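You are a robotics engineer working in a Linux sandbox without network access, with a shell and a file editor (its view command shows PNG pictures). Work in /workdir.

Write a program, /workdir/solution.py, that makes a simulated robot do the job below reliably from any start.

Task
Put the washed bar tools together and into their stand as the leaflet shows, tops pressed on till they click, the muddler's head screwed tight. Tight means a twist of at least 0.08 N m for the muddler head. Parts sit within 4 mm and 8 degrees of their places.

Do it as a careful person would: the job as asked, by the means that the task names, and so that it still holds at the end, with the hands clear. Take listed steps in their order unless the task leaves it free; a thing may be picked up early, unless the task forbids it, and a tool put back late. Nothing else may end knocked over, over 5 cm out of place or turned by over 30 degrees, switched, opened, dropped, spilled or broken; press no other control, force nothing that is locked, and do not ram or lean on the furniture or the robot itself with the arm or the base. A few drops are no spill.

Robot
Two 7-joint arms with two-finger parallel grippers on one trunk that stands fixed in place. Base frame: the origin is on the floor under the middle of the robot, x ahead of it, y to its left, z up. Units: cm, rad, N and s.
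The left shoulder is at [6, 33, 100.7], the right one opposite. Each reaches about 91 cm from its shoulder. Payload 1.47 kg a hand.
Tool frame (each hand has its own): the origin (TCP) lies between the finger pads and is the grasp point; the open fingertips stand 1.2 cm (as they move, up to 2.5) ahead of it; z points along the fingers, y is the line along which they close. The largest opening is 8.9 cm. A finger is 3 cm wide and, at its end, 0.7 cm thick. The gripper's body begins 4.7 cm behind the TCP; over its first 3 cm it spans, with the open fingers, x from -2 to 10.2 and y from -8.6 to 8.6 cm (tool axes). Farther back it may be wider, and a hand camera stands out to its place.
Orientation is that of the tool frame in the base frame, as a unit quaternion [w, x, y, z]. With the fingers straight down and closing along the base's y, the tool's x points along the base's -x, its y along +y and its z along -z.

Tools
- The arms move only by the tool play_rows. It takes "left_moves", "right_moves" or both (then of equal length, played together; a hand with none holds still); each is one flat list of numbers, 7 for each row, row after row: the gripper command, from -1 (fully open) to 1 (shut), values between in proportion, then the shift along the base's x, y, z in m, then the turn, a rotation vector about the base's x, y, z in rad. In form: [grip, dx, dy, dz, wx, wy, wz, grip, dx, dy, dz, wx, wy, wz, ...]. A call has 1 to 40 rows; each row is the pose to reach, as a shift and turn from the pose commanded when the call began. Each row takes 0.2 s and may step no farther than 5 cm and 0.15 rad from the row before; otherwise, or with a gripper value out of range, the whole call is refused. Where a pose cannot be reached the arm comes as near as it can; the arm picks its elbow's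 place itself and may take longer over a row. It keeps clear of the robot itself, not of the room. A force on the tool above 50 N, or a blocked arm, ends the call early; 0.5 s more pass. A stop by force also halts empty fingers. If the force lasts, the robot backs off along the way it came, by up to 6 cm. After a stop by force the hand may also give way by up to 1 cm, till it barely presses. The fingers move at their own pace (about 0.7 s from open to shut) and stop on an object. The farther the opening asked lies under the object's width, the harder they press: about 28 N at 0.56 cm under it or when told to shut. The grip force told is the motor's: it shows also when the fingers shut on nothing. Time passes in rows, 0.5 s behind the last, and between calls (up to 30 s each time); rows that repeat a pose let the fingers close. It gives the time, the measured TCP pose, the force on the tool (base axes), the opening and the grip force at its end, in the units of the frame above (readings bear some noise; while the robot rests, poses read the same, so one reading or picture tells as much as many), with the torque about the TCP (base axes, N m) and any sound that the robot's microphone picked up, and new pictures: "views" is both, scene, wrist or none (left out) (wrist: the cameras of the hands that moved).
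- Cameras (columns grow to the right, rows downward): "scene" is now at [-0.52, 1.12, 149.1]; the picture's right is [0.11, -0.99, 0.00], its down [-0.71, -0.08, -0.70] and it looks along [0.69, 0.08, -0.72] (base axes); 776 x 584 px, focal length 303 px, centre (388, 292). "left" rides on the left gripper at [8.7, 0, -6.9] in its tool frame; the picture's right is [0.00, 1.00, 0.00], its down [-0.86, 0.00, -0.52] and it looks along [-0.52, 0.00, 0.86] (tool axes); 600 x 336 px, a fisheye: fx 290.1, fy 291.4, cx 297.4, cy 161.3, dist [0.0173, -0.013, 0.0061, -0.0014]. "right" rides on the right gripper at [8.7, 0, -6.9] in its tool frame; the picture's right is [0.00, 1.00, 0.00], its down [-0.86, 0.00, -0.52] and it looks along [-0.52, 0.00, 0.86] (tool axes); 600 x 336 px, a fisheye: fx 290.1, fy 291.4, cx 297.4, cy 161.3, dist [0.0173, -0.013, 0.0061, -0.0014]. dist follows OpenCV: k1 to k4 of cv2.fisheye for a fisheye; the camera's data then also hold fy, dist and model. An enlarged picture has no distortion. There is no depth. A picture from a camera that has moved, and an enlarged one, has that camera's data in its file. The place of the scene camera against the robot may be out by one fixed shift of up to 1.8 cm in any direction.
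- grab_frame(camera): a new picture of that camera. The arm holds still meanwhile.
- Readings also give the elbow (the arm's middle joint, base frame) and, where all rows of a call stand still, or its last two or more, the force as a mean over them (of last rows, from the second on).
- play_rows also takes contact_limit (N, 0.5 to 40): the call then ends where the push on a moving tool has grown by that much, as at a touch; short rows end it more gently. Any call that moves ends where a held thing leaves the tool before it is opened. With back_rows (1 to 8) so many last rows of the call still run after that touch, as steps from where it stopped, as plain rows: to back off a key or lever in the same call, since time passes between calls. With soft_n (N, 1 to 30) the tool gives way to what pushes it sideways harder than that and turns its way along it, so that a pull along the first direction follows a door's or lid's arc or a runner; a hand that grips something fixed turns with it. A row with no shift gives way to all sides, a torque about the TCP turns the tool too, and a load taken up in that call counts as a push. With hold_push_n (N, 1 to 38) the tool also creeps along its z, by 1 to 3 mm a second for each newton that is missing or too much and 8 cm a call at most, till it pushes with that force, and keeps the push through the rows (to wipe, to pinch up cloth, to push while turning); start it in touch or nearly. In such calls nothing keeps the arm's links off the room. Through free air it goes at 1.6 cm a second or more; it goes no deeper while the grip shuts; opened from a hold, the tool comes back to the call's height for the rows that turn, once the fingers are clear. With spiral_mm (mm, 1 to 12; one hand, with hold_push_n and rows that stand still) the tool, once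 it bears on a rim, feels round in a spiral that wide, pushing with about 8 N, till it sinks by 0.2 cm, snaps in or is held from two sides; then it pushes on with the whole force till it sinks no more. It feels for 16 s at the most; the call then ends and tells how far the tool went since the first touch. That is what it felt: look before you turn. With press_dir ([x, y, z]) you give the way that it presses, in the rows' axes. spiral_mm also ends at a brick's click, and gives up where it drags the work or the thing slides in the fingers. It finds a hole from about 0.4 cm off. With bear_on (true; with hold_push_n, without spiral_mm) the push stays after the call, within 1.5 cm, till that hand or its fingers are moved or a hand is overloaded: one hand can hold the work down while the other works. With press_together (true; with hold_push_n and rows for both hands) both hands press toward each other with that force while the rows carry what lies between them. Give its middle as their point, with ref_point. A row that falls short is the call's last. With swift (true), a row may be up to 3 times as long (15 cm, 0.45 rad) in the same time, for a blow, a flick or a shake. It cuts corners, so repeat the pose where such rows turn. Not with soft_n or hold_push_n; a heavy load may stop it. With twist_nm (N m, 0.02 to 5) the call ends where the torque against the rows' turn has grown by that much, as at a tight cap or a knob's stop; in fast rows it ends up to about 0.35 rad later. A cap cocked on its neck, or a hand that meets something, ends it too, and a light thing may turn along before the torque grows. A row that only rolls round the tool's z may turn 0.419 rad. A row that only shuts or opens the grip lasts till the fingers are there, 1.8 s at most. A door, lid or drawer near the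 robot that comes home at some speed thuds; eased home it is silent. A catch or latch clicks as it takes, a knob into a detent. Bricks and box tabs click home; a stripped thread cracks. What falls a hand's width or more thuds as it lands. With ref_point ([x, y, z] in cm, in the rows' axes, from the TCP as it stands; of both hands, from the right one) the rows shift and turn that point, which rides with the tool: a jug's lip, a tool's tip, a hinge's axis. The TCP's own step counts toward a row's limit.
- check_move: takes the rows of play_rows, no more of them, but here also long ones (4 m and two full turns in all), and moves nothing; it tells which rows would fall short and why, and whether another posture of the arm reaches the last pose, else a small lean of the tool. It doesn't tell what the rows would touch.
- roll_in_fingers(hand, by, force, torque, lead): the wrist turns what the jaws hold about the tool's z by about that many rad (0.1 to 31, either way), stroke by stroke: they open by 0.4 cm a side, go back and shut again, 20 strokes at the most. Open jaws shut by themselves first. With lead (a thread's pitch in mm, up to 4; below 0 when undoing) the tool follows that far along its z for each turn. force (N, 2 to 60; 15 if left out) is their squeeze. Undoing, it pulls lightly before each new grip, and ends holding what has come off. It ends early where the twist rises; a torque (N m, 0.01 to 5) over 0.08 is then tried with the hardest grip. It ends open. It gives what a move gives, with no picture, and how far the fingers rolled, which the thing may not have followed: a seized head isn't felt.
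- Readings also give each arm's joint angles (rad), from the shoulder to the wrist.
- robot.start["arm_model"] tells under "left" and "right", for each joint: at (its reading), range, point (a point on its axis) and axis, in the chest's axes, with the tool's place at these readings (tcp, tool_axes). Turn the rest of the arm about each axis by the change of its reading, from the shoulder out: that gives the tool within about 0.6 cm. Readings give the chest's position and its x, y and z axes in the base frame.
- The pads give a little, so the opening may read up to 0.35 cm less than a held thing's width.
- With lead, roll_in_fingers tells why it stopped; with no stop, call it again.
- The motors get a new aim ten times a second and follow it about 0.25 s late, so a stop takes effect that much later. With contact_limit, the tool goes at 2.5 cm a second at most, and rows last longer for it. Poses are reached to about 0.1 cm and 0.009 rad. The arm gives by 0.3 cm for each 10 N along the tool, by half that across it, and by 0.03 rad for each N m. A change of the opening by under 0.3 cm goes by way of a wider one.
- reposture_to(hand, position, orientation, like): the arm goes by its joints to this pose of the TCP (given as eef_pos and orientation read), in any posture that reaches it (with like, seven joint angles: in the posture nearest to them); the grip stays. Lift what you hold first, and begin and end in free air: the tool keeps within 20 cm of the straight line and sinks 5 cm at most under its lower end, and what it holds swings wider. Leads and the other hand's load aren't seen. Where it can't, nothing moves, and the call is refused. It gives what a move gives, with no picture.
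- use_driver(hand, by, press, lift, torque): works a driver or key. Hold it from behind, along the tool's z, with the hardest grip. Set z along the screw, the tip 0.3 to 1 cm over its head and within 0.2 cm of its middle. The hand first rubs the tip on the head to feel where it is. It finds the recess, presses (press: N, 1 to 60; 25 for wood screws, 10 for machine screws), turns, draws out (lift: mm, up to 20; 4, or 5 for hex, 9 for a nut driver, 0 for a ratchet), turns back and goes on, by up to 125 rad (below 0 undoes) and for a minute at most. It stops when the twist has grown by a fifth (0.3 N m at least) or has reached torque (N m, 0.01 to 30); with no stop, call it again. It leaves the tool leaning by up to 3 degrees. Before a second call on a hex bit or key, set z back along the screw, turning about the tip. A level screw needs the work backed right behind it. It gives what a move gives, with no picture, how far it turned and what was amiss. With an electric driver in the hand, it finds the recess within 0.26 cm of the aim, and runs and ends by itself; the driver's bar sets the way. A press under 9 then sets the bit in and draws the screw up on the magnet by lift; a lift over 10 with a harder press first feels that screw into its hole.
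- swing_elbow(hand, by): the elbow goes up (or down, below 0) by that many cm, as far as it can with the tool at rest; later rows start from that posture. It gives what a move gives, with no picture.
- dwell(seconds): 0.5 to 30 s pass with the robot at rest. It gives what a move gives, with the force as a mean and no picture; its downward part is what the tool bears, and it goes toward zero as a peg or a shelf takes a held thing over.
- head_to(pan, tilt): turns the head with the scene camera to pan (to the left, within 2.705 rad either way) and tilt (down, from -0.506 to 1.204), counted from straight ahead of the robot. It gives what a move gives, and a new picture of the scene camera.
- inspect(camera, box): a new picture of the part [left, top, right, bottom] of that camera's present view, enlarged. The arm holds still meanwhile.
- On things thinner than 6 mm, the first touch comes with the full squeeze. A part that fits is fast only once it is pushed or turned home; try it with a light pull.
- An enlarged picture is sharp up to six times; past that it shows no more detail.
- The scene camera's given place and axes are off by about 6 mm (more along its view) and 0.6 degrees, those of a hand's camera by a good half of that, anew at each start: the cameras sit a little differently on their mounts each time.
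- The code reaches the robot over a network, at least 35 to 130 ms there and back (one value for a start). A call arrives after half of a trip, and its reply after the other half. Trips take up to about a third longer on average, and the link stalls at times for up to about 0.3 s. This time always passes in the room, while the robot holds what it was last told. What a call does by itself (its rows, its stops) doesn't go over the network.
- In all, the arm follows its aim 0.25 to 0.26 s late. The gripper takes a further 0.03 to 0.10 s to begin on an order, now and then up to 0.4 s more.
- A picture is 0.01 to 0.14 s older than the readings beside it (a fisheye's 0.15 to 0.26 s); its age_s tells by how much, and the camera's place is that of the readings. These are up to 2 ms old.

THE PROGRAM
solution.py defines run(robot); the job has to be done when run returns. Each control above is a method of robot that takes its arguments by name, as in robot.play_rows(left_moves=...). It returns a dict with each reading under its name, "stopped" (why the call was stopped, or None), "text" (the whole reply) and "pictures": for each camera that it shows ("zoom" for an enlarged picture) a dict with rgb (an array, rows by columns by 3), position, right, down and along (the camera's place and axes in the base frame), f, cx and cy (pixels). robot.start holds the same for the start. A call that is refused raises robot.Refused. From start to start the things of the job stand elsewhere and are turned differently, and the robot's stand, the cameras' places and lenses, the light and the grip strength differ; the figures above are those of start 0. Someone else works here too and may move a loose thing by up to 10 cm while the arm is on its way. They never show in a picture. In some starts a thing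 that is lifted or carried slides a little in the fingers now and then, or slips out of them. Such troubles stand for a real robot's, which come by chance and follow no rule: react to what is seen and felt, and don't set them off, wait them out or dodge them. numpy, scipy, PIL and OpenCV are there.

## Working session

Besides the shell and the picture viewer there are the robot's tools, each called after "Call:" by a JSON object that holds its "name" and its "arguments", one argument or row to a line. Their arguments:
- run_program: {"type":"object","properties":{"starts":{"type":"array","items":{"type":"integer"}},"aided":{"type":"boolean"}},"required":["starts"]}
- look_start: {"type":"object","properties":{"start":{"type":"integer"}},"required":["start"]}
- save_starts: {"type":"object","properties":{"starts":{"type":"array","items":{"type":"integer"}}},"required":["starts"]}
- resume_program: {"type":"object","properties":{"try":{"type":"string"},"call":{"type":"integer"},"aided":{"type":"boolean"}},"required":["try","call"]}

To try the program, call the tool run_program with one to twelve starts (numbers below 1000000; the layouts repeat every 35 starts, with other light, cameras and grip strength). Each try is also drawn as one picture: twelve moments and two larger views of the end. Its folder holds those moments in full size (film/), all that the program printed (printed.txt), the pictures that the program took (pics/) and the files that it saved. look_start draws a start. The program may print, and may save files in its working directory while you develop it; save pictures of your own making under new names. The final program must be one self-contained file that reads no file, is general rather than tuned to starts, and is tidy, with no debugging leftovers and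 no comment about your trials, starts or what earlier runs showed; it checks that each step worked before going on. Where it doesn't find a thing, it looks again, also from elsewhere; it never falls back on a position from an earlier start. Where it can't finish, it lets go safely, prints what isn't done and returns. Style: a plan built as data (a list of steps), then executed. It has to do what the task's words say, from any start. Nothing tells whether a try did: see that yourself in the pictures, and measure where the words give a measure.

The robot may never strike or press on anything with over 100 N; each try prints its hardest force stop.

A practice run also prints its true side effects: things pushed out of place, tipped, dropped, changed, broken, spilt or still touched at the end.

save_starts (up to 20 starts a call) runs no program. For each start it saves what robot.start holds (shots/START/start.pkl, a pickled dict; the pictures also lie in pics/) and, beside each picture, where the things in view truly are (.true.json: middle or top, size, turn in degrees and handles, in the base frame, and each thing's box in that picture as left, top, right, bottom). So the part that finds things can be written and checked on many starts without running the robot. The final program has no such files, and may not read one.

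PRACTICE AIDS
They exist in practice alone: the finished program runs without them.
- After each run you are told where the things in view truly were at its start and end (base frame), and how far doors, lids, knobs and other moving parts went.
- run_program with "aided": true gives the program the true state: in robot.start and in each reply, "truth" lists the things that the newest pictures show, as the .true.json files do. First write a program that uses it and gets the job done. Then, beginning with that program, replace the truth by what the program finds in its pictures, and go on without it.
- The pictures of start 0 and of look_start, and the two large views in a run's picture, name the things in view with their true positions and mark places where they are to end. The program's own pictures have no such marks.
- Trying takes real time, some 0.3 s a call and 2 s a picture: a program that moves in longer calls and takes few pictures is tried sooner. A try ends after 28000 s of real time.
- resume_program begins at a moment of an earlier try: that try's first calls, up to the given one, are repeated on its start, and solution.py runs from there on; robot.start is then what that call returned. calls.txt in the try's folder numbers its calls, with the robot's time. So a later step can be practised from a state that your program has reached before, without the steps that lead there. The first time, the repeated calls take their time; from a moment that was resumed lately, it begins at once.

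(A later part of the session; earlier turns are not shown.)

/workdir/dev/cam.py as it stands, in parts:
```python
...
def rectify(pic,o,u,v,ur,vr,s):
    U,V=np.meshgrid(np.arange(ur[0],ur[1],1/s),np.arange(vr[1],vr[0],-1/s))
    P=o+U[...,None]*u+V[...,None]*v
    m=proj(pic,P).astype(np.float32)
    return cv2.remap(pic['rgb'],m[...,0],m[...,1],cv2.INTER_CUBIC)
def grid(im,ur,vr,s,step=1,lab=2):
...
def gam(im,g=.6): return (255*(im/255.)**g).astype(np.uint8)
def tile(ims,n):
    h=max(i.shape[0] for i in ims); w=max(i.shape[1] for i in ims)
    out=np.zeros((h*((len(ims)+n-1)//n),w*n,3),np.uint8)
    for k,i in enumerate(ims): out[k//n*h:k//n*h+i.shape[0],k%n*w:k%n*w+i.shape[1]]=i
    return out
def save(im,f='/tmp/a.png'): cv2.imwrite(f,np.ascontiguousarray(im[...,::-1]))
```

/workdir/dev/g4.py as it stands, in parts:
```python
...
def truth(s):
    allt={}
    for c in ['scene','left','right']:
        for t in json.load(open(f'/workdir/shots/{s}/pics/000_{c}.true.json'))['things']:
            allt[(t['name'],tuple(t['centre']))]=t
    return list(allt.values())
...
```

Call:
{"name": "run_program", "arguments": {
  "starts": [0,1,2,3,4,5,6,7,8,9],
  "aided": true
}}

```text
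start 0: the program ran to its end; ended at 59 s after 57 calls; force stops 0; side effects: none; picture: runs/011_start0/film.png
truly, at the start (base frame, cm): brass shaker body middle [74.8, 28.6, 84.9], turned -86.0 degrees; bitters bottle middle [57.2, 33.4, 84.8], turned -75.0 degrees; wooden muddler handle middle [54.1, 17.4, 86.9], turned -72.0 degrees; large thimble measure middle [55.3, 1.9, 83.3], turned 49.0 degrees; small thimble measure middle [57.1, 9.2, 82.7], turned 44.0 degrees; brass stirrer middle [70.5, -18.2, 89.9], turned -98.0 degrees; brass stirrer middle [69.6, -25.2, 89.9], turned -98.0 degrees; cocktail pick middle [65.1, -17.6, 85.1], turned -98.0 degrees; cocktail pick middle [59.7, -16.8, 85.1], turned -98.0 degrees; cocktail pick middle [64.1, -24.5, 85.1], turned -98.0 degrees; cocktail pick middle [58.8, -23.8, 85.1], turned -98.0 degrees; julep strainer middle [76.0, -22.5, 87.6], turned -98.0 degrees; lemon reamer middle [53.3, -5.9, 86.3], turned -1.0 degrees; brass strainer top middle [66.2, 27.8, 82.5], turned 175.0 degrees; brass shaker cap middle [55.3, 22.9, 81.0], turned 91.0 degrees; muddler head middle [58.6, -8.3, 81.3], turned 62.0 degrees
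truly, at the end (base frame, cm): brass shaker body middle [74.8, 28.6, 84.9], turned -86.0 degrees; bitters bottle middle [57.2, 33.4, 84.8], turned -75.0 degrees; wooden muddler handle middle [54.1, 17.4, 86.9], turned -72.0 degrees; large thimble measure middle [55.3, 1.9, 83.3], turned 49.0 degrees; small thimble measure middle [57.1, 9.2, 82.7], turned 44.0 degrees; brass stirrer middle [70.5, -18.2, 89.9], turned -98.0 degrees; brass stirrer middle [69.6, -25.2, 89.9], turned -98.0 degrees; cocktail pick middle [65.1, -17.6, 85.1], turned -98.0 degrees; cocktail pick middle [59.7, -16.8, 85.1], turned -98.0 degrees; cocktail pick middle [64.1, -24.5, 85.1], turned -98.0 degrees; cocktail pick middle [58.8, -23.8, 85.1], turned -98.0 degrees; julep strainer middle [76.0, -22.5, 87.6], turned -98.0 degrees; lemon reamer middle [53.3, -5.9, 86.3], turned -1.0 degrees; brass strainer top middle [66.2, 27.8, 82.5], turned 175.0 degrees; brass shaker cap middle [55.3, 22.9, 81.0], turned 91.0 degrees; muddler head middle [58.6, -8.3, 81.3], turned 62.0 degrees
[71.4  6.8 84. ] 0.86709845
[ 0.541  0.272 -0.379  1.735  0.742  0.848 -1.237]
[ 0.506 -0.084 -0.113  2.398 -0.079 -0.01   0.063]
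[ 0.356  0.264  0.281  1.738 -0.714  0.833  1.227]
[ 0.347  0.442  0.471  1.522 -0.82   0.929  1.232]
[-0.173  0.079  0.663  2.22  -0.358  0.023  0.298]
[-0.417  0.611  0.997  1.564 -0.134  0.745 -0.698]

start 1: the program ran to its end; ended at 58 s after 57 calls; force stops 0; side effects: none; picture: runs/011_start1/film.png
truly, at the start (base frame, cm): brass shaker body middle [69.1, 34.4, 84.9], turned 173.0 degrees; bitters bottle middle [49.5, 30.7, 84.8], turned 89.0 degrees; wooden muddler handle middle [65.3, 22.2, 86.9], turned -55.0 degrees; large thimble measure middle [44.3, 1.1, 83.3], turned 146.0 degrees; small thimble measure middle [67.8, -28.0, 82.7], turned -16.0 degrees; brass stirrer middle [60.5, -14.0, 89.9], turned -92.0 degrees; brass stirrer middle [60.2, -21.0, 89.9], turned -92.0 degrees; cocktail pick middle [55.0, -13.8, 85.1], turned -92.0 degrees; cocktail pick middle [49.6, -13.6, 85.1], turned -92.0 degrees; cocktail pick middle [54.7, -20.8, 85.1], turned -92.0 degrees; cocktail pick middle [49.3, -20.6, 85.1], turned -92.0 degrees; julep strainer middle [66.3, -17.7, 87.6], turned -92.0 degrees; lemon reamer middle [49.4, -28.0, 86.3], turned -127.0 degrees; brass strainer top middle [58.5, 30.3, 82.5], turned -130.0 degrees; brass shaker cap middle [46.5, 13.2, 81.0], turned 132.0 degrees; muddler head middle [53.7, 38.7, 81.3], turned -145.0 degrees
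truly, at the end (base frame, cm): brass shaker body middle [69.1, 34.4, 84.9], turned 173.0 degrees; bitters bottle middle [49.5, 30.7, 84.8], turned 89.0 degrees; wooden muddler handle middle [65.3, 22.2, 86.9], turned -55.0 degrees; large thimble measure middle [44.3, 1.1, 83.3], turned 146.0 degrees; small thimble measure middle [67.8, -28.0, 82.7], turned -16.0 degrees; brass stirrer middle [60.5, -14.0, 89.9], turned -92.0 degrees; brass stirrer middle [60.2, -21.0, 89.9], turned -92.0 degrees; cocktail pick middle [55.0, -13.8, 85.1], turned -92.0 degrees; cocktail pick middle [49.6, -13.6, 85.1], turned -92.0 degrees; cocktail pick middle [54.7, -20.8, 85.1], turned -92.0 degrees; cocktail pick middle [49.3, -20.6, 85.1], turned -92.0 degrees; julep strainer middle [66.3, -17.7, 87.6], turned -92.0 degrees; lemon reamer middle [49.4, -28.0, 86.3], turned -127.0 degrees; brass strainer top middle [58.5, 30.3, 82.5], turned -130.0 degrees; brass shaker cap middle [46.5, 13.2, 81.0], turned 132.0 degrees; muddler head middle [53.7, 38.7, 81.3], turned -145.0 degrees
[60.2  5.6 84. ] 0.8788593
[-0.272 -0.059  0.52   2.112  0.709  0.78  -1.292]
[-0.162 -0.524  0.757  2.595  1.199  0.229 -0.906]
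[-0.922 -0.878  1.377  2.115  0.695  0.771  0.316]
[-0.967 -0.698  1.546  1.998  0.459  0.691  0.48 ]
[ 0.147 -0.295  0.559  2.525  0.829  0.051 -0.654]
[ 0.136  0.075  0.255  1.974  0.625  0.756 -1.21 ]

start 2: the program ran to its end; ended at 58 s after 57 calls; force stops 0; side effects: none; picture: runs/011_start2/film.png
truly, at the start (base frame, cm): brass shaker body middle [73.4, 35.6, 84.9], turned -123.0 degrees; bitters bottle middle [82.1, 39.9, 84.8], turned 151.0 degrees; wooden muddler handle middle [59.8, 23.3, 86.9], turned -79.0 degrees; large thimble measure middle [66.3, 26.2, 83.3], turned -35.0 degrees; small thimble measure middle [60.6, 29.3, 82.7], turned 26.0 degrees; brass stirrer middle [66.6, -15.1, 89.9], turned -93.0 degrees; brass stirrer middle [66.2, -22.1, 89.9], turned -93.0 degrees; cocktail pick middle [61.1, -14.9, 85.1], turned -93.0 degrees; cocktail pick middle [55.7, -14.6, 85.1], turned -93.0 degrees; cocktail pick middle [60.8, -21.9, 85.1], turned -93.0 degrees; cocktail pick middle [55.4, -21.6, 85.1], turned -93.0 degrees; julep strainer middle [72.4, -18.9, 87.6], turned -93.0 degrees; lemon reamer middle [61.2, -30.2, 86.3], turned -103.0 degrees; brass strainer top middle [50.3, 39.2, 82.5], turned -56.0 degrees; brass shaker cap middle [50.8, 16.9, 81.0], turned -110.0 degrees; muddler head middle [50.9, 10.3, 81.3], turned -42.0 degrees
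truly, at the end (base frame, cm): brass shaker body middle [73.4, 35.6, 84.9], turned -123.0 degrees; bitters bottle middle [82.1, 39.9, 84.8], turned 151.0 degrees; wooden muddler handle middle [59.8, 23.3, 86.9], turned -79.0 degrees; large thimble measure middle [66.3, 26.2, 83.3], turned -35.0 degrees; small thimble measure middle [60.6, 29.3, 82.7], turned 26.0 degrees; brass stirrer middle [66.6, -15.1, 89.9], turned -93.0 degrees; brass stirrer middle [66.2, -22.1, 89.9], turned -93.0 degrees; cocktail pick middle [61.1, -14.9, 85.1], turned -93.0 degrees; cocktail pick middle [55.7, -14.6, 85.1], turned -93.0 degrees; cocktail pick middle [60.8, -21.9, 85.1], turned -93.0 degrees; cocktail pick middle [55.4, -21.6, 85.1], turned -93.0 degrees; julep strainer middle [72.4, -18.9, 87.6], turned -93.0 degrees; lemon reamer middle [61.2, -30.2, 86.3], turned -103.0 degrees; brass strainer top middle [50.3, 39.2, 82.5], turned -56.0 degrees; brass shaker cap middle [50.8, 16.9, 81.0], turned -110.0 degrees; muddler head middle [50.9, 10.3, 81.3], turned -42.0 degrees
[66.  6. 84.] 0.8589086
[-0.276  0.119  0.534  1.941  0.565  0.744 -1.173]
[-0.23  -0.297  0.78   2.466  0.986  0.098 -0.775]
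[-1.178 -0.761  1.567  1.944  0.545  0.73   0.424]
[-0.075  0.387  0.991  1.735 -0.99   0.99   1.367]
[ 0.122 -0.11   0.487  2.407  0.384 -0.007 -0.312]
[ 0.166  0.232  0.213  1.784  0.559  0.766 -1.14 ]

start 3: the program ran to its end; ended at 59 s after 57 calls; force stops 0; side effects: none; picture: runs/011_start3/film.png
truly, at the start (base frame, cm): brass shaker body middle [61.2, 23.9, 84.9], turned 145.0 degrees; bitters bottle middle [65.2, 13.3, 84.8], turned -75.0 degrees; wooden muddler handle middle [54.8, 13.0, 86.9], turned -105.0 degrees; large thimble measure middle [44.9, 11.8, 83.3], turned 70.0 degrees; small thimble measure middle [49.8, -5.0, 82.7], turned 102.0 degrees; brass stirrer middle [62.2, -24.0, 89.9], turned -90.0 degrees; brass stirrer middle [62.2, -31.0, 89.9], turned -90.0 degrees; cocktail pick middle [56.7, -24.1, 85.1], turned -90.0 degrees; cocktail pick middle [51.3, -24.1, 85.1], turned -90.0 degrees; cocktail pick middle [56.7, -31.1, 85.1], turned -90.0 degrees; cocktail pick middle [51.3, -31.1, 85.1], turned -90.0 degrees; julep strainer middle [68.2, -27.5, 87.6], turned -90.0 degrees; lemon reamer middle [62.8, -40.2, 86.3], turned -178.0 degrees; brass strainer top middle [49.7, 25.2, 82.5], turned 167.0 degrees; brass shaker cap middle [49.4, -16.6, 81.0], turned 82.0 degrees; muddler head middle [47.9, 0.8, 81.3], turned -107.0 degrees
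truly, at the end (base frame, cm): brass shaker body middle [61.2, 23.9, 84.9], turned 145.0 degrees; bitters bottle middle [65.2, 13.3, 84.8], turned -75.0 degrees; wooden muddler handle middle [54.8, 13.0, 86.9], turned -105.0 degrees; large thimble measure middle [44.9, 11.8, 83.3], turned 70.0 degrees; small thimble measure middle [49.8, -5.0, 82.7], turned 102.0 degrees; brass stirrer middle [62.2, -24.0, 89.9], turned -90.0 degrees; brass stirrer middle [62.2, -31.0, 89.9], turned -90.0 degrees; cocktail pick middle [56.7, -24.1, 85.1], turned -90.0 degrees; cocktail pick middle [51.3, -24.1, 85.1], turned -90.0 degrees; cocktail pick middle [56.7, -31.1, 85.1], turned -90.0 degrees; cocktail pick middle [51.3, -31.1, 85.1], turned -90.0 degrees; julep strainer middle [68.2, -27.5, 87.6], turned -90.0 degrees; lemon reamer middle [62.8, -40.2, 86.3], turned -178.0 degrees; brass strainer top middle [49.7, 25.2, 82.5], turned 167.0 degrees; brass shaker cap middle [49.4, -16.6, 81.0], turned 82.0 degrees; muddler head middle [47.9, 0.8, 81.3], turned -107.0 degrees
[61.6 -1.8 84. ] 0.88687646
[-0.253  0.134  0.656  1.943  0.541  0.724 -1.155]
[-0.188 -0.316  0.871  2.452  1.077  0.122 -0.846]
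[-1.038 -0.819  1.536  1.943  0.632  0.759  0.37 ]
[-0.958 -0.745  1.438  2.084  0.525  0.709  0.428]
[ 0.054 -0.401  0.548  2.595  0.932  0.096 -0.723]
[ 0.033 -0.014  0.225  2.075  0.672  0.763 -1.262]

start 4: the program ran to its end; ended at 58 s after 57 calls; force stops 0; side effects: none; picture: runs/011_start4/film.png
truly, at the start (base frame, cm): brass shaker body middle [74.5, 14.0, 84.9], turned -12.0 degrees; bitters bottle middle [90.0, 25.0, 84.8], turned -139.0 degrees; wooden muddler handle middle [58.9, 11.2, 86.9], turned -94.0 degrees; large thimble measure middle [58.3, -7.9, 83.3], turned -138.0 degrees; small thimble measure middle [66.0, 26.9, 82.7], turned -75.0 degrees; brass stirrer middle [69.9, -26.4, 89.9], turned -91.0 degrees; brass stirrer middle [69.8, -33.4, 89.9], turned -91.0 degrees; cocktail pick middle [64.4, -26.4, 85.1], turned -91.0 degrees; cocktail pick middle [59.0, -26.3, 85.1], turned -91.0 degrees; cocktail pick middle [64.3, -33.4, 85.1], turned -91.0 degrees; cocktail pick middle [58.9, -33.3, 85.1], turned -91.0 degrees; julep strainer middle [75.8, -30.0, 87.6], turned -91.0 degrees; lemon reamer middle [66.6, -40.7, 86.3], turned 100.0 degrees; brass strainer top middle [60.4, 18.7, 82.5], turned -60.0 degrees; brass shaker cap middle [56.7, 6.4, 81.0], turned 94.0 degrees; muddler head middle [55.0, 29.3, 81.3], turned 160.0 degrees
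truly, at the end (base frame, cm): brass shaker body middle [74.5, 14.0, 84.9], turned -12.0 degrees; bitters bottle middle [90.0, 25.0, 84.8], turned -139.0 degrees; wooden muddler handle middle [58.9, 11.2, 86.9], turned -94.0 degrees; large thimble measure middle [58.3, -7.9, 83.3], turned -138.0 degrees; small thimble measure middle [66.0, 26.9, 82.7], turned -75.0 degrees; brass stirrer middle [69.9, -26.4, 89.9], turned -91.0 degrees; brass stirrer middle [69.8, -33.4, 89.9], turned -91.0 degrees; cocktail pick middle [64.4, -26.4, 85.1], turned -91.0 degrees; cocktail pick middle [59.0, -26.3, 85.1], turned -91.0 degrees; cocktail pick middle [64.3, -33.4, 85.1], turned -91.0 degrees; cocktail pick middle [58.9, -33.3, 85.1], turned -91.0 degrees; julep strainer middle [75.8, -30.0, 87.6], turned -91.0 degrees; lemon reamer middle [66.6, -40.7, 86.3], turned 100.0 degrees; brass strainer top middle [60.4, 18.7, 82.5], turned -60.0 degrees; brass shaker cap middle [56.7, 6.4, 81.0], turned 94.0 degrees; muddler head middle [55.0, 29.3, 81.3], turned 160.0 degrees
[72. -4. 84.] 0.8484312
[-0.183  0.52   0.684  1.518  0.148  0.761 -0.869]
[ 0.194  0.091  0.314  2.199 -0.202  0.023  0.166]
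[ 0.654  0.44   0.079  1.487 -0.618  0.862  1.122]
[ 0.744  0.264 -0.176  1.744 -0.565  0.775  1.141]
[ 0.698 -0.079 -0.335  2.382 -0.218 -0.003  0.178]
[ 0.869  0.354 -0.798  1.712  0.913  0.932 -1.323]

start 5: the program ran to its end; ended at 59 s after 57 calls; force stops 0; side effects: none; picture: runs/011_start5/film.png
truly, at the start (base frame, cm): brass shaker body middle [74.2, 25.9, 84.9], turned -58.0 degrees; bitters bottle middle [55.0, 17.2, 84.8], turned 73.0 degrees; wooden muddler handle middle [56.3, 23.3, 86.9], turned -110.0 degrees; large thimble measure middle [54.4, 1.2, 83.3], turned 88.0 degrees; small thimble measure middle [55.4, -8.3, 82.7], turned 10.0 degrees; brass stirrer middle [72.2, -14.0, 89.9], turned -90.0 degrees; brass stirrer middle [72.2, -21.0, 89.9], turned -90.0 degrees; cocktail pick middle [66.7, -14.1, 85.1], turned -90.0 degrees; cocktail pick middle [61.3, -14.1, 85.1], turned -90.0 degrees; cocktail pick middle [66.7, -21.1, 85.1], turned -90.0 degrees; cocktail pick middle [61.3, -21.1, 85.1], turned -90.0 degrees; julep strainer middle [78.2, -17.5, 87.6], turned -90.0 degrees; lemon reamer middle [55.9, -29.2, 86.3], turned -28.0 degrees; brass strainer top middle [59.8, 33.7, 82.5], turned -106.0 degrees; brass shaker cap middle [85.4, 43.2, 81.0], turned 102.0 degrees; muddler head middle [56.2, 7.8, 81.3], turned 135.0 degrees
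truly, at the end (base frame, cm): brass shaker body middle [74.2, 25.9, 84.9], turned -58.0 degrees; bitters bottle middle [55.0, 17.2, 84.8], turned 73.0 degrees; wooden muddler handle middle [56.3, 23.3, 86.9], turned -110.0 degrees; large thimble measure middle [54.4, 1.2, 83.3], turned 88.0 degrees; small thimble measure middle [55.4, -8.3, 82.7], turned 10.0 degrees; brass stirrer middle [72.2, -14.0, 89.9], turned -90.0 degrees; brass stirrer middle [72.2, -21.0, 89.9], turned -90.0 degrees; cocktail pick middle [66.7, -14.1, 85.1], turned -90.0 degrees; cocktail pick middle [61.3, -14.1, 85.1], turned -90.0 degrees; cocktail pick middle [66.7, -21.1, 85.1], turned -90.0 degrees; cocktail pick middle [61.3, -21.1, 85.1], turned -90.0 degrees; julep strainer middle [78.2, -17.5, 87.6], turned -90.0 degrees; lemon reamer middle [55.9, -29.2, 86.3], turned -28.0 degrees; brass strainer top middle [59.8, 33.7, 82.5], turned -106.0 degrees; brass shaker cap middle [85.4, 43.2, 81.0], turned 102.0 degrees; muddler head middle [56.2, 7.8, 81.3], turned 135.0 degrees
[71.2  6.2 84. ] 0.8496402
[ 0.548  0.267 -0.377  1.744  0.744  0.838 -1.243]
[ 0.497 -0.084 -0.098  2.395 -0.089 -0.009  0.073]
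[ 0.361  0.264  0.286  1.738 -0.714  0.834  1.223]
[ 0.326  0.426  0.483  1.55  -0.831  0.923  1.246]
[-0.216  0.056  0.714  2.246 -0.216  0.016  0.169]
[-0.435  0.583  0.99   1.59  -0.091  0.737 -0.723]

start 6: the program ran to its end; ended at 56 s after 57 calls; force stops 0; side effects: none; picture: runs/011_start6/film.png
truly, at the start (base frame, cm): brass shaker body middle [80.0, 31.2, 84.9], turned -29.0 degrees; bitters bottle middle [60.7, 32.2, 84.8], turned -27.0 degrees; wooden muddler handle middle [49.7, 12.7, 86.9], turned -115.0 degrees; large thimble measure middle [54.9, 2.7, 83.3], turned -179.0 degrees; small thimble measure middle [57.3, -33.7, 82.7], turned 96.0 degrees; brass stirrer middle [64.7, -19.1, 89.9], turned -88.0 degrees; brass stirrer middle [65.0, -26.1, 89.9], turned -88.0 degrees; cocktail pick middle [59.3, -19.3, 85.1], turned -88.0 degrees; cocktail pick middle [53.9, -19.5, 85.1], turned -88.0 degrees; cocktail pick middle [59.5, -26.3, 85.1], turned -88.0 degrees; cocktail pick middle [54.1, -26.5, 85.1], turned -88.0 degrees; julep strainer middle [70.8, -22.4, 87.6], turned -88.0 degrees; lemon reamer middle [49.4, -7.7, 86.3], turned -170.0 degrees; brass strainer top middle [52.1, 33.0, 82.5], turned -121.0 degrees; brass shaker cap middle [49.1, 7.1, 81.0], turned -88.0 degrees; muddler head middle [47.9, -0.6, 81.3], turned -122.0 degrees
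truly, at the end (base frame, cm): brass shaker body middle [80.0, 31.2, 84.9], turned -29.0 degrees; bitters bottle middle [60.7, 32.2, 84.8], turned -27.0 degrees; wooden muddler handle middle [49.7, 12.7, 86.9], turned -115.0 degrees; large thimble measure middle [54.9, 2.7, 83.3], turned -179.0 degrees; small thimble measure middle [57.3, -33.7, 82.7], turned 96.0 degrees; brass stirrer middle [64.7, -19.1, 89.9], turned -88.0 degrees; brass stirrer middle [65.0, -26.1, 89.9], turned -88.0 degrees; cocktail pick middle [59.3, -19.3, 85.1], turned -88.0 degrees; cocktail pick middle [53.9, -19.5, 85.1], turned -88.0 degrees; cocktail pick middle [59.5, -26.3, 85.1], turned -88.0 degrees; cocktail pick middle [54.1, -26.5, 85.1], turned -88.0 degrees; julep strainer middle [70.8, -22.4, 87.6], turned -88.0 degrees; lemon reamer middle [49.4, -7.7, 86.3], turned -170.0 degrees; brass strainer top middle [52.1, 33.0, 82.5], turned -121.0 degrees; brass shaker cap middle [49.1, 7.1, 81.0], turned -88.0 degrees; muddler head middle [47.9, -0.6, 81.3], turned -122.0 degrees
[66.2  2.8 84. ] 0.8600386
[-0.342  0.199  0.674  1.874  0.463  0.724 -1.093]
[-0.304 -0.246  0.892  2.416  0.969  0.079 -0.771]
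[-1.211 -0.782  1.611  1.876  0.567  0.752  0.421]
[-0.208  0.349  1.075  1.798 -0.979  0.972  1.379]
[ 0.202 -0.152  0.367  2.452  0.368 -0.01  -0.291]
[ 0.307  0.19   0.009  1.831  0.627  0.777 -1.187]

start 7: the program ran to its end; ended at 63 s after 57 calls; force stops 0; side effects: none; picture: runs/011_start7/film.png
truly, at the start (base frame, cm): brass shaker body middle [74.2, 26.6, 84.9], turned 96.0 degrees; bitters bottle middle [76.0, 7.6, 84.8], turned -66.0 degrees; wooden muddler handle middle [59.8, 10.7, 86.9], turned -92.0 degrees; large thimble measure middle [65.1, 15.2, 83.3], turned 168.0 degrees; small thimble measure middle [55.5, -10.9, 82.7], turned 57.0 degrees; brass stirrer middle [69.9, -30.5, 89.9], turned -91.0 degrees; brass stirrer middle [69.8, -37.5, 89.9], turned -91.0 degrees; cocktail pick middle [64.4, -30.5, 85.1], turned -91.0 degrees; cocktail pick middle [59.0, -30.4, 85.1], turned -91.0 degrees; cocktail pick middle [64.4, -37.5, 85.1], turned -91.0 degrees; cocktail pick middle [59.0, -37.4, 85.1], turned -91.0 degrees; julep strainer middle [75.9, -34.0, 87.6], turned -91.0 degrees; lemon reamer middle [56.2, -46.0, 86.3], turned -93.0 degrees; brass strainer top middle [52.5, 20.8, 82.5], turned 8.0 degrees; brass shaker cap middle [55.1, 4.5, 81.0], turned -66.0 degrees; muddler head middle [54.5, -24.8, 81.3], turned 20.0 degrees
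truly, at the end (base frame, cm): brass shaker body middle [74.2, 26.6, 84.9], turned 96.0 degrees; bitters bottle middle [76.0, 7.6, 84.8], turned -66.0 degrees; wooden muddler handle middle [59.8, 10.7, 86.9], turned -92.0 degrees; large thimble measure middle [65.1, 15.2, 83.3], turned 168.0 degrees; small thimble measure middle [55.5, -10.9, 82.7], turned 57.0 degrees; brass stirrer middle [69.9, -30.5, 89.9], turned -91.0 degrees; brass stirrer middle [69.8, -37.5, 89.9], turned -91.0 degrees; cocktail pick middle [64.4, -30.5, 85.1], turned -91.0 degrees; cocktail pick middle [59.0, -30.4, 85.1], turned -91.0 degrees; cocktail pick middle [64.4, -37.5, 85.1], turned -91.0 degrees; cocktail pick middle [59.0, -37.4, 85.1], turned -91.0 degrees; julep strainer middle [75.9, -34.0, 87.6], turned -91.0 degrees; lemon reamer middle [56.2, -46.0, 86.3], turned -93.0 degrees; brass strainer top middle [52.5, 20.8, 82.5], turned 8.0 degrees; brass shaker cap middle [55.1, 4.5, 81.0], turned -66.0 degrees; muddler head middle [54.5, -24.8, 81.3], turned 20.0 degrees
[70.2 -9.2 84. ] 0.8532378
[-0.038  0.559  0.62   1.442  0.143  0.78  -0.859]
[ 0.36   0.122  0.225  2.15  -0.169  0.04   0.134]
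[ 0.831  0.482 -0.061  1.428 -0.534  0.853  1.072]
[ 0.571  0.14  -0.033  1.909 -0.644  0.75   1.22 ]
[ 6.270e-01 -1.920e-01 -3.630e-01  2.482e+00 -4.660e-01  2.000e-03
  3.740e-01]
[ 2.101 -0.419 -1.831  1.927  0.023  0.639 -0.808]

start 8: the program ran to its end; ended at 53 s after 57 calls; force stops 0; side effects: none; picture: runs/011_start8/film.png
truly, at the start (base frame, cm): brass shaker body middle [65.1, 25.1, 84.9], turned 87.0 degrees; bitters bottle middle [63.3, 17.2, 84.8], turned -158.0 degrees; wooden muddler handle middle [46.4, 7.4, 86.9], turned -125.0 degrees; large thimble measure middle [53.3, 21.2, 83.3], turned -135.0 degrees; small thimble measure middle [53.9, -35.4, 82.7], turned -137.0 degrees; brass stirrer middle [60.6, -21.0, 89.9], turned -95.0 degrees; brass stirrer middle [60.1, -27.9, 89.9], turned -95.0 degrees; cocktail pick middle [55.2, -20.6, 85.1], turned -95.0 degrees; cocktail pick middle [49.8, -20.2, 85.1], turned -95.0 degrees; cocktail pick middle [54.6, -27.6, 85.1], turned -95.0 degrees; cocktail pick middle [49.2, -27.1, 85.1], turned -95.0 degrees; julep strainer middle [66.3, -24.9, 87.6], turned -95.0 degrees; lemon reamer middle [44.9, -11.4, 86.3], turned -26.0 degrees; brass strainer top middle [54.1, 30.4, 82.5], turned -106.0 degrees; brass shaker cap middle [45.7, 30.9, 81.0], turned -48.0 degrees; muddler head middle [62.5, 35.5, 81.3], turned -67.0 degrees
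truly, at the end (base frame, cm): brass shaker body middle [65.1, 25.1, 84.9], turned 87.0 degrees; bitters bottle middle [63.3, 17.2, 84.8], turned -158.0 degrees; wooden muddler handle middle [46.4, 7.4, 86.9], turned -125.0 degrees; large thimble measure middle [53.3, 21.2, 83.3], turned -135.0 degrees; small thimble measure middle [53.9, -35.4, 82.7], turned -137.0 degrees; brass stirrer middle [60.6, -21.0, 89.9], turned -95.0 degrees; brass stirrer middle [60.1, -27.9, 89.9], turned -95.0 degrees; cocktail pick middle [55.2, -20.6, 85.1], turned -95.0 degrees; cocktail pick middle [49.8, -20.2, 85.1], turned -95.0 degrees; cocktail pick middle [54.6, -27.6, 85.1], turned -95.0 degrees; cocktail pick middle [49.2, -27.1, 85.1], turned -95.0 degrees; julep strainer middle [66.3, -24.9, 87.6], turned -95.0 degrees; lemon reamer middle [44.9, -11.4, 86.3], turned -26.0 degrees; brass strainer top middle [54.1, 30.4, 82.5], turned -106.0 degrees; brass shaker cap middle [45.7, 30.9, 81.0], turned -48.0 degrees; muddler head middle [62.5, 35.5, 81.3], turned -67.0 degrees
[61.8  3.4 84. ] 0.8634807
[-0.325  0.03   0.621  2.033  0.637  0.752 -1.23 ]
[-0.209 -0.422  0.824  2.52   1.173  0.175 -0.904]
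[-1.005 -0.857  1.452  2.028  0.681  0.775  0.333]
[-1.019 -0.653  1.574  1.99   0.382  0.682  0.534]
[ 0.166 -0.281  0.494  2.534  0.752  0.031 -0.6  ]
[ 0.187  0.077  0.157  1.969  0.641  0.764 -1.223]

start 9: the program ran to its end; ended at 60 s after 57 calls; force stops 0; side effects: none; picture: runs/011_start9/film.png
truly, at the start (base frame, cm): brass shaker body middle [66.5, 37.6, 84.9], turned -174.0 degrees; bitters bottle middle [67.1, 28.2, 84.8], turned -100.0 degrees; wooden muddler handle middle [60.7, 21.3, 86.9], turned -103.0 degrees; large thimble measure middle [53.4, 2.3, 83.3], turned -19.0 degrees; small thimble measure middle [59.8, -29.3, 82.7], turned -90.0 degrees; brass stirrer middle [65.3, -12.2, 89.9], turned -88.0 degrees; brass stirrer middle [65.6, -19.2, 89.9], turned -88.0 degrees; cocktail pick middle [59.9, -12.5, 85.1], turned -88.0 degrees; cocktail pick middle [54.5, -12.8, 85.1], turned -88.0 degrees; cocktail pick middle [60.1, -19.5, 85.1], turned -88.0 degrees; cocktail pick middle [54.7, -19.8, 85.1], turned -88.0 degrees; julep strainer middle [71.5, -15.5, 87.6], turned -88.0 degrees; lemon reamer middle [71.2, -29.7, 86.3], turned 92.0 degrees; brass strainer top middle [51.5, 25.6, 82.5], turned 81.0 degrees; brass shaker cap middle [50.1, 38.4, 81.0], turned -66.0 degrees; muddler head middle [52.8, 14.6, 81.3], turned 123.0 degrees
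truly, at the end (base frame, cm): brass shaker body middle [66.5, 37.6, 84.9], turned -174.0 degrees; bitters bottle middle [67.1, 28.2, 84.8], turned -100.0 degrees; wooden muddler handle middle [60.7, 21.3, 86.9], turned -103.0 degrees; large thimble measure middle [53.4, 2.3, 83.3], turned -19.0 degrees; small thimble measure middle [59.8, -29.3, 82.7], turned -90.0 degrees; brass stirrer middle [65.3, -12.2, 89.9], turned -88.0 degrees; brass stirrer middle [65.6, -19.2, 89.9], turned -88.0 degrees; cocktail pick middle [59.9, -12.5, 85.1], turned -88.0 degrees; cocktail pick middle [54.5, -12.8, 85.1], turned -88.0 degrees; cocktail pick middle [60.1, -19.5, 85.1], turned -88.0 degrees; cocktail pick middle [54.7, -19.8, 85.1], turned -88.0 degrees; julep strainer middle [71.5, -15.5, 87.6], turned -88.0 degrees; lemon reamer middle [71.2, -29.7, 86.3], turned 92.0 degrees; brass strainer top middle [51.5, 25.6, 82.5], turned 81.0 degrees; brass shaker cap middle [50.1, 38.4, 81.0], turned -66.0 degrees; muddler head middle [52.8, 14.6, 81.3], turned 123.0 degrees
[66.4  7.8 84. ] 0.84657866
[ 1.011  0.136 -0.848  1.941  0.782  0.827 -1.304]
[ 0.459 -0.25  -0.047  2.56  -0.051 -0.005  0.04 ]
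[-0.127  0.136  0.805  1.937 -0.775  0.826  1.302]
[ 0.056  0.389  0.862  1.693 -0.953  0.969  1.342]
[-0.037 -0.077  0.651  2.367  0.319  0.    -0.253]
[ 0.058  0.29   0.367  1.73   0.478  0.756 -1.087]
```

```bash
cd /workdir/dev; cat > t4.py <<'E'
from cam import *
import sys
L=pickle.load(open(f'../runs/011_start{sys.argv[1]}/log.pkl','rb'))
print([(e['tag'],e['pic']['rgb'].shape[:2],round(e['pic']['f'])) for e in L[:14]])
a=tile([e['pic']['rgb'] for e in L if e['tag']=='half'][::1],2)
r=[e['pic']['rgb'] for e in L if e['tag']=='raw']; b=tile([r[1],r[2],r[6],r[0],r[3],r[7]],3)
o=np.zeros((a.shape[0]+b.shape[0],1800,3),np.uint8); o[:a.shape[0],:a.shape[1]]=a; o[a.shape[0]:]=b; save(o)
E
python3 t4.py 4
```

```text
[('wide', (584, 776), 291), ('half', (584, 776), 1181), ('half', (584, 776), 1175), ('raw', (336, 600), 290), ('over', (600, 600), 397), ('raw', (336, 600), 290), ('over', (600, 600), 397), ('raw', (336, 600), 290), ('over', (600, 600), 397), ('raw', (336, 600), 290), ('over', (600, 600), 397), ('cal', (600, 600), 469), ('cal', (600, 600), 469), ('cal', (600, 600), 469)]
```

View /tmp/a.png

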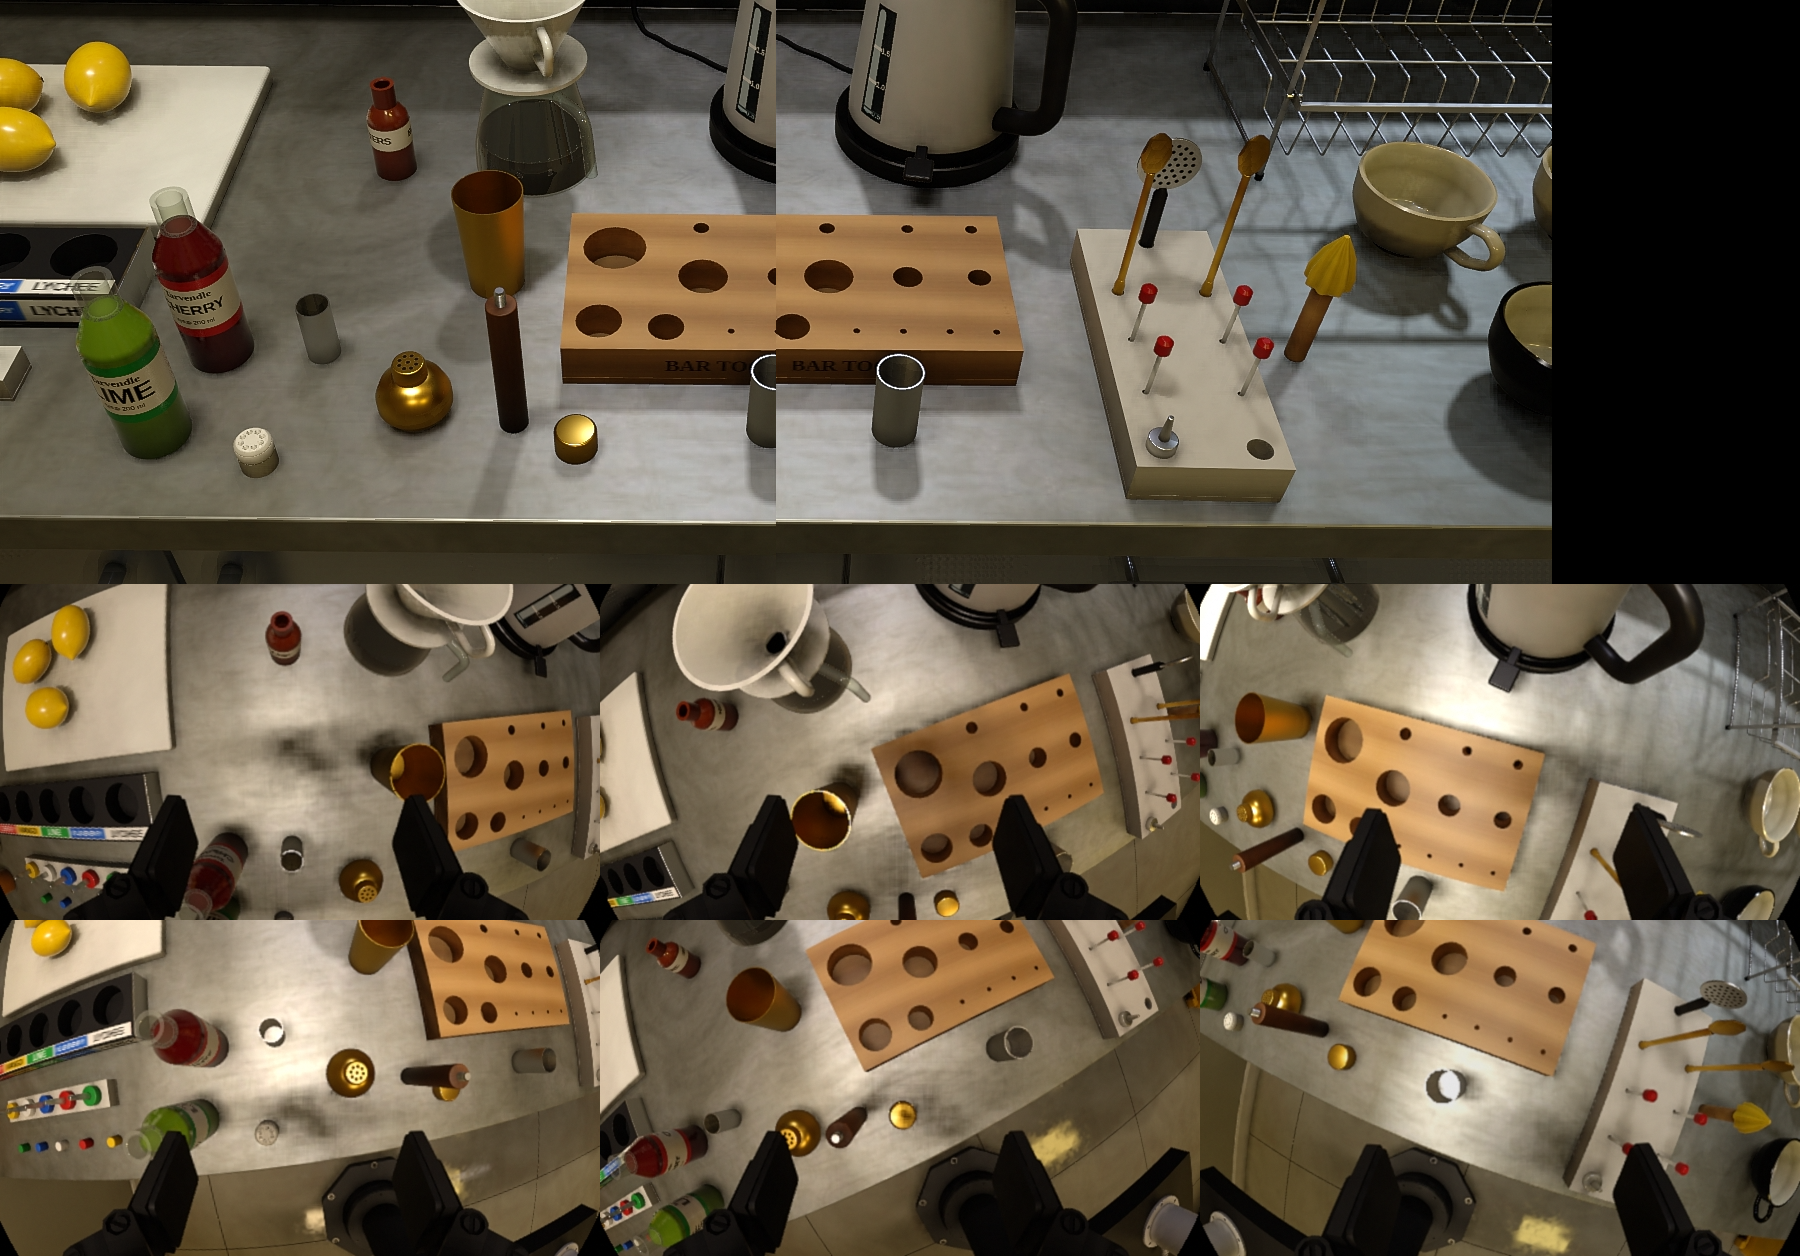

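```bash
cd /workdir/dev; cat > t5.py <<'E'
from cam import *
from g4 import truth
print({t['name']:t['size'] for t in truth(0)})
ims=[]
for s in (5,3):
    L=pickle.load(open(f'../runs/011_start{s}/log.pkl','rb')); p=L[2]['pic']; T=truth(s)
    for t in [t for t in T if 'stirrer' in t['name']][-1:]+[t for t in T if 'julep' in t['name']]+[t for t in T if 'reamer' in t['name']]:
        ur,vr=(-3.5,3.5),(82,101)
        ims.append(grid(gam(rectify(p,np.r_[t['centre'][:2],0],np.array([0,-1,0]),np.array([0,0,1]),ur,vr,42),.7),ur,vr,42,1,1))
save(tile(ims,6))
E
python3 t5.py
```

```text
{'brass shaker body': [5.7, 5.6, 9.8], 'bitters bottle': [3.8, 3.8, 9.6], 'wooden muddler handle': [2.2, 2.2, 13.8], 'large thimble measure': [3.4, 3.4, 6.6], 'small thimble measure': [2.6, 2.6, 5.4], 'brass stirrer': [2.2, 0.8, 18.7], 'cocktail pick': [1.2, 1.2, 9.0], 'julep strainer': [5.0, 1.2, 14.0], 'lemon reamer': [3.4, 3.4, 12.6], 'brass strainer top': [5.7, 5.7, 5.1], 'brass shaker cap': [3.2, 3.2, 2.1], 'muddler head': [2.7, 2.7, 2.7]}
```

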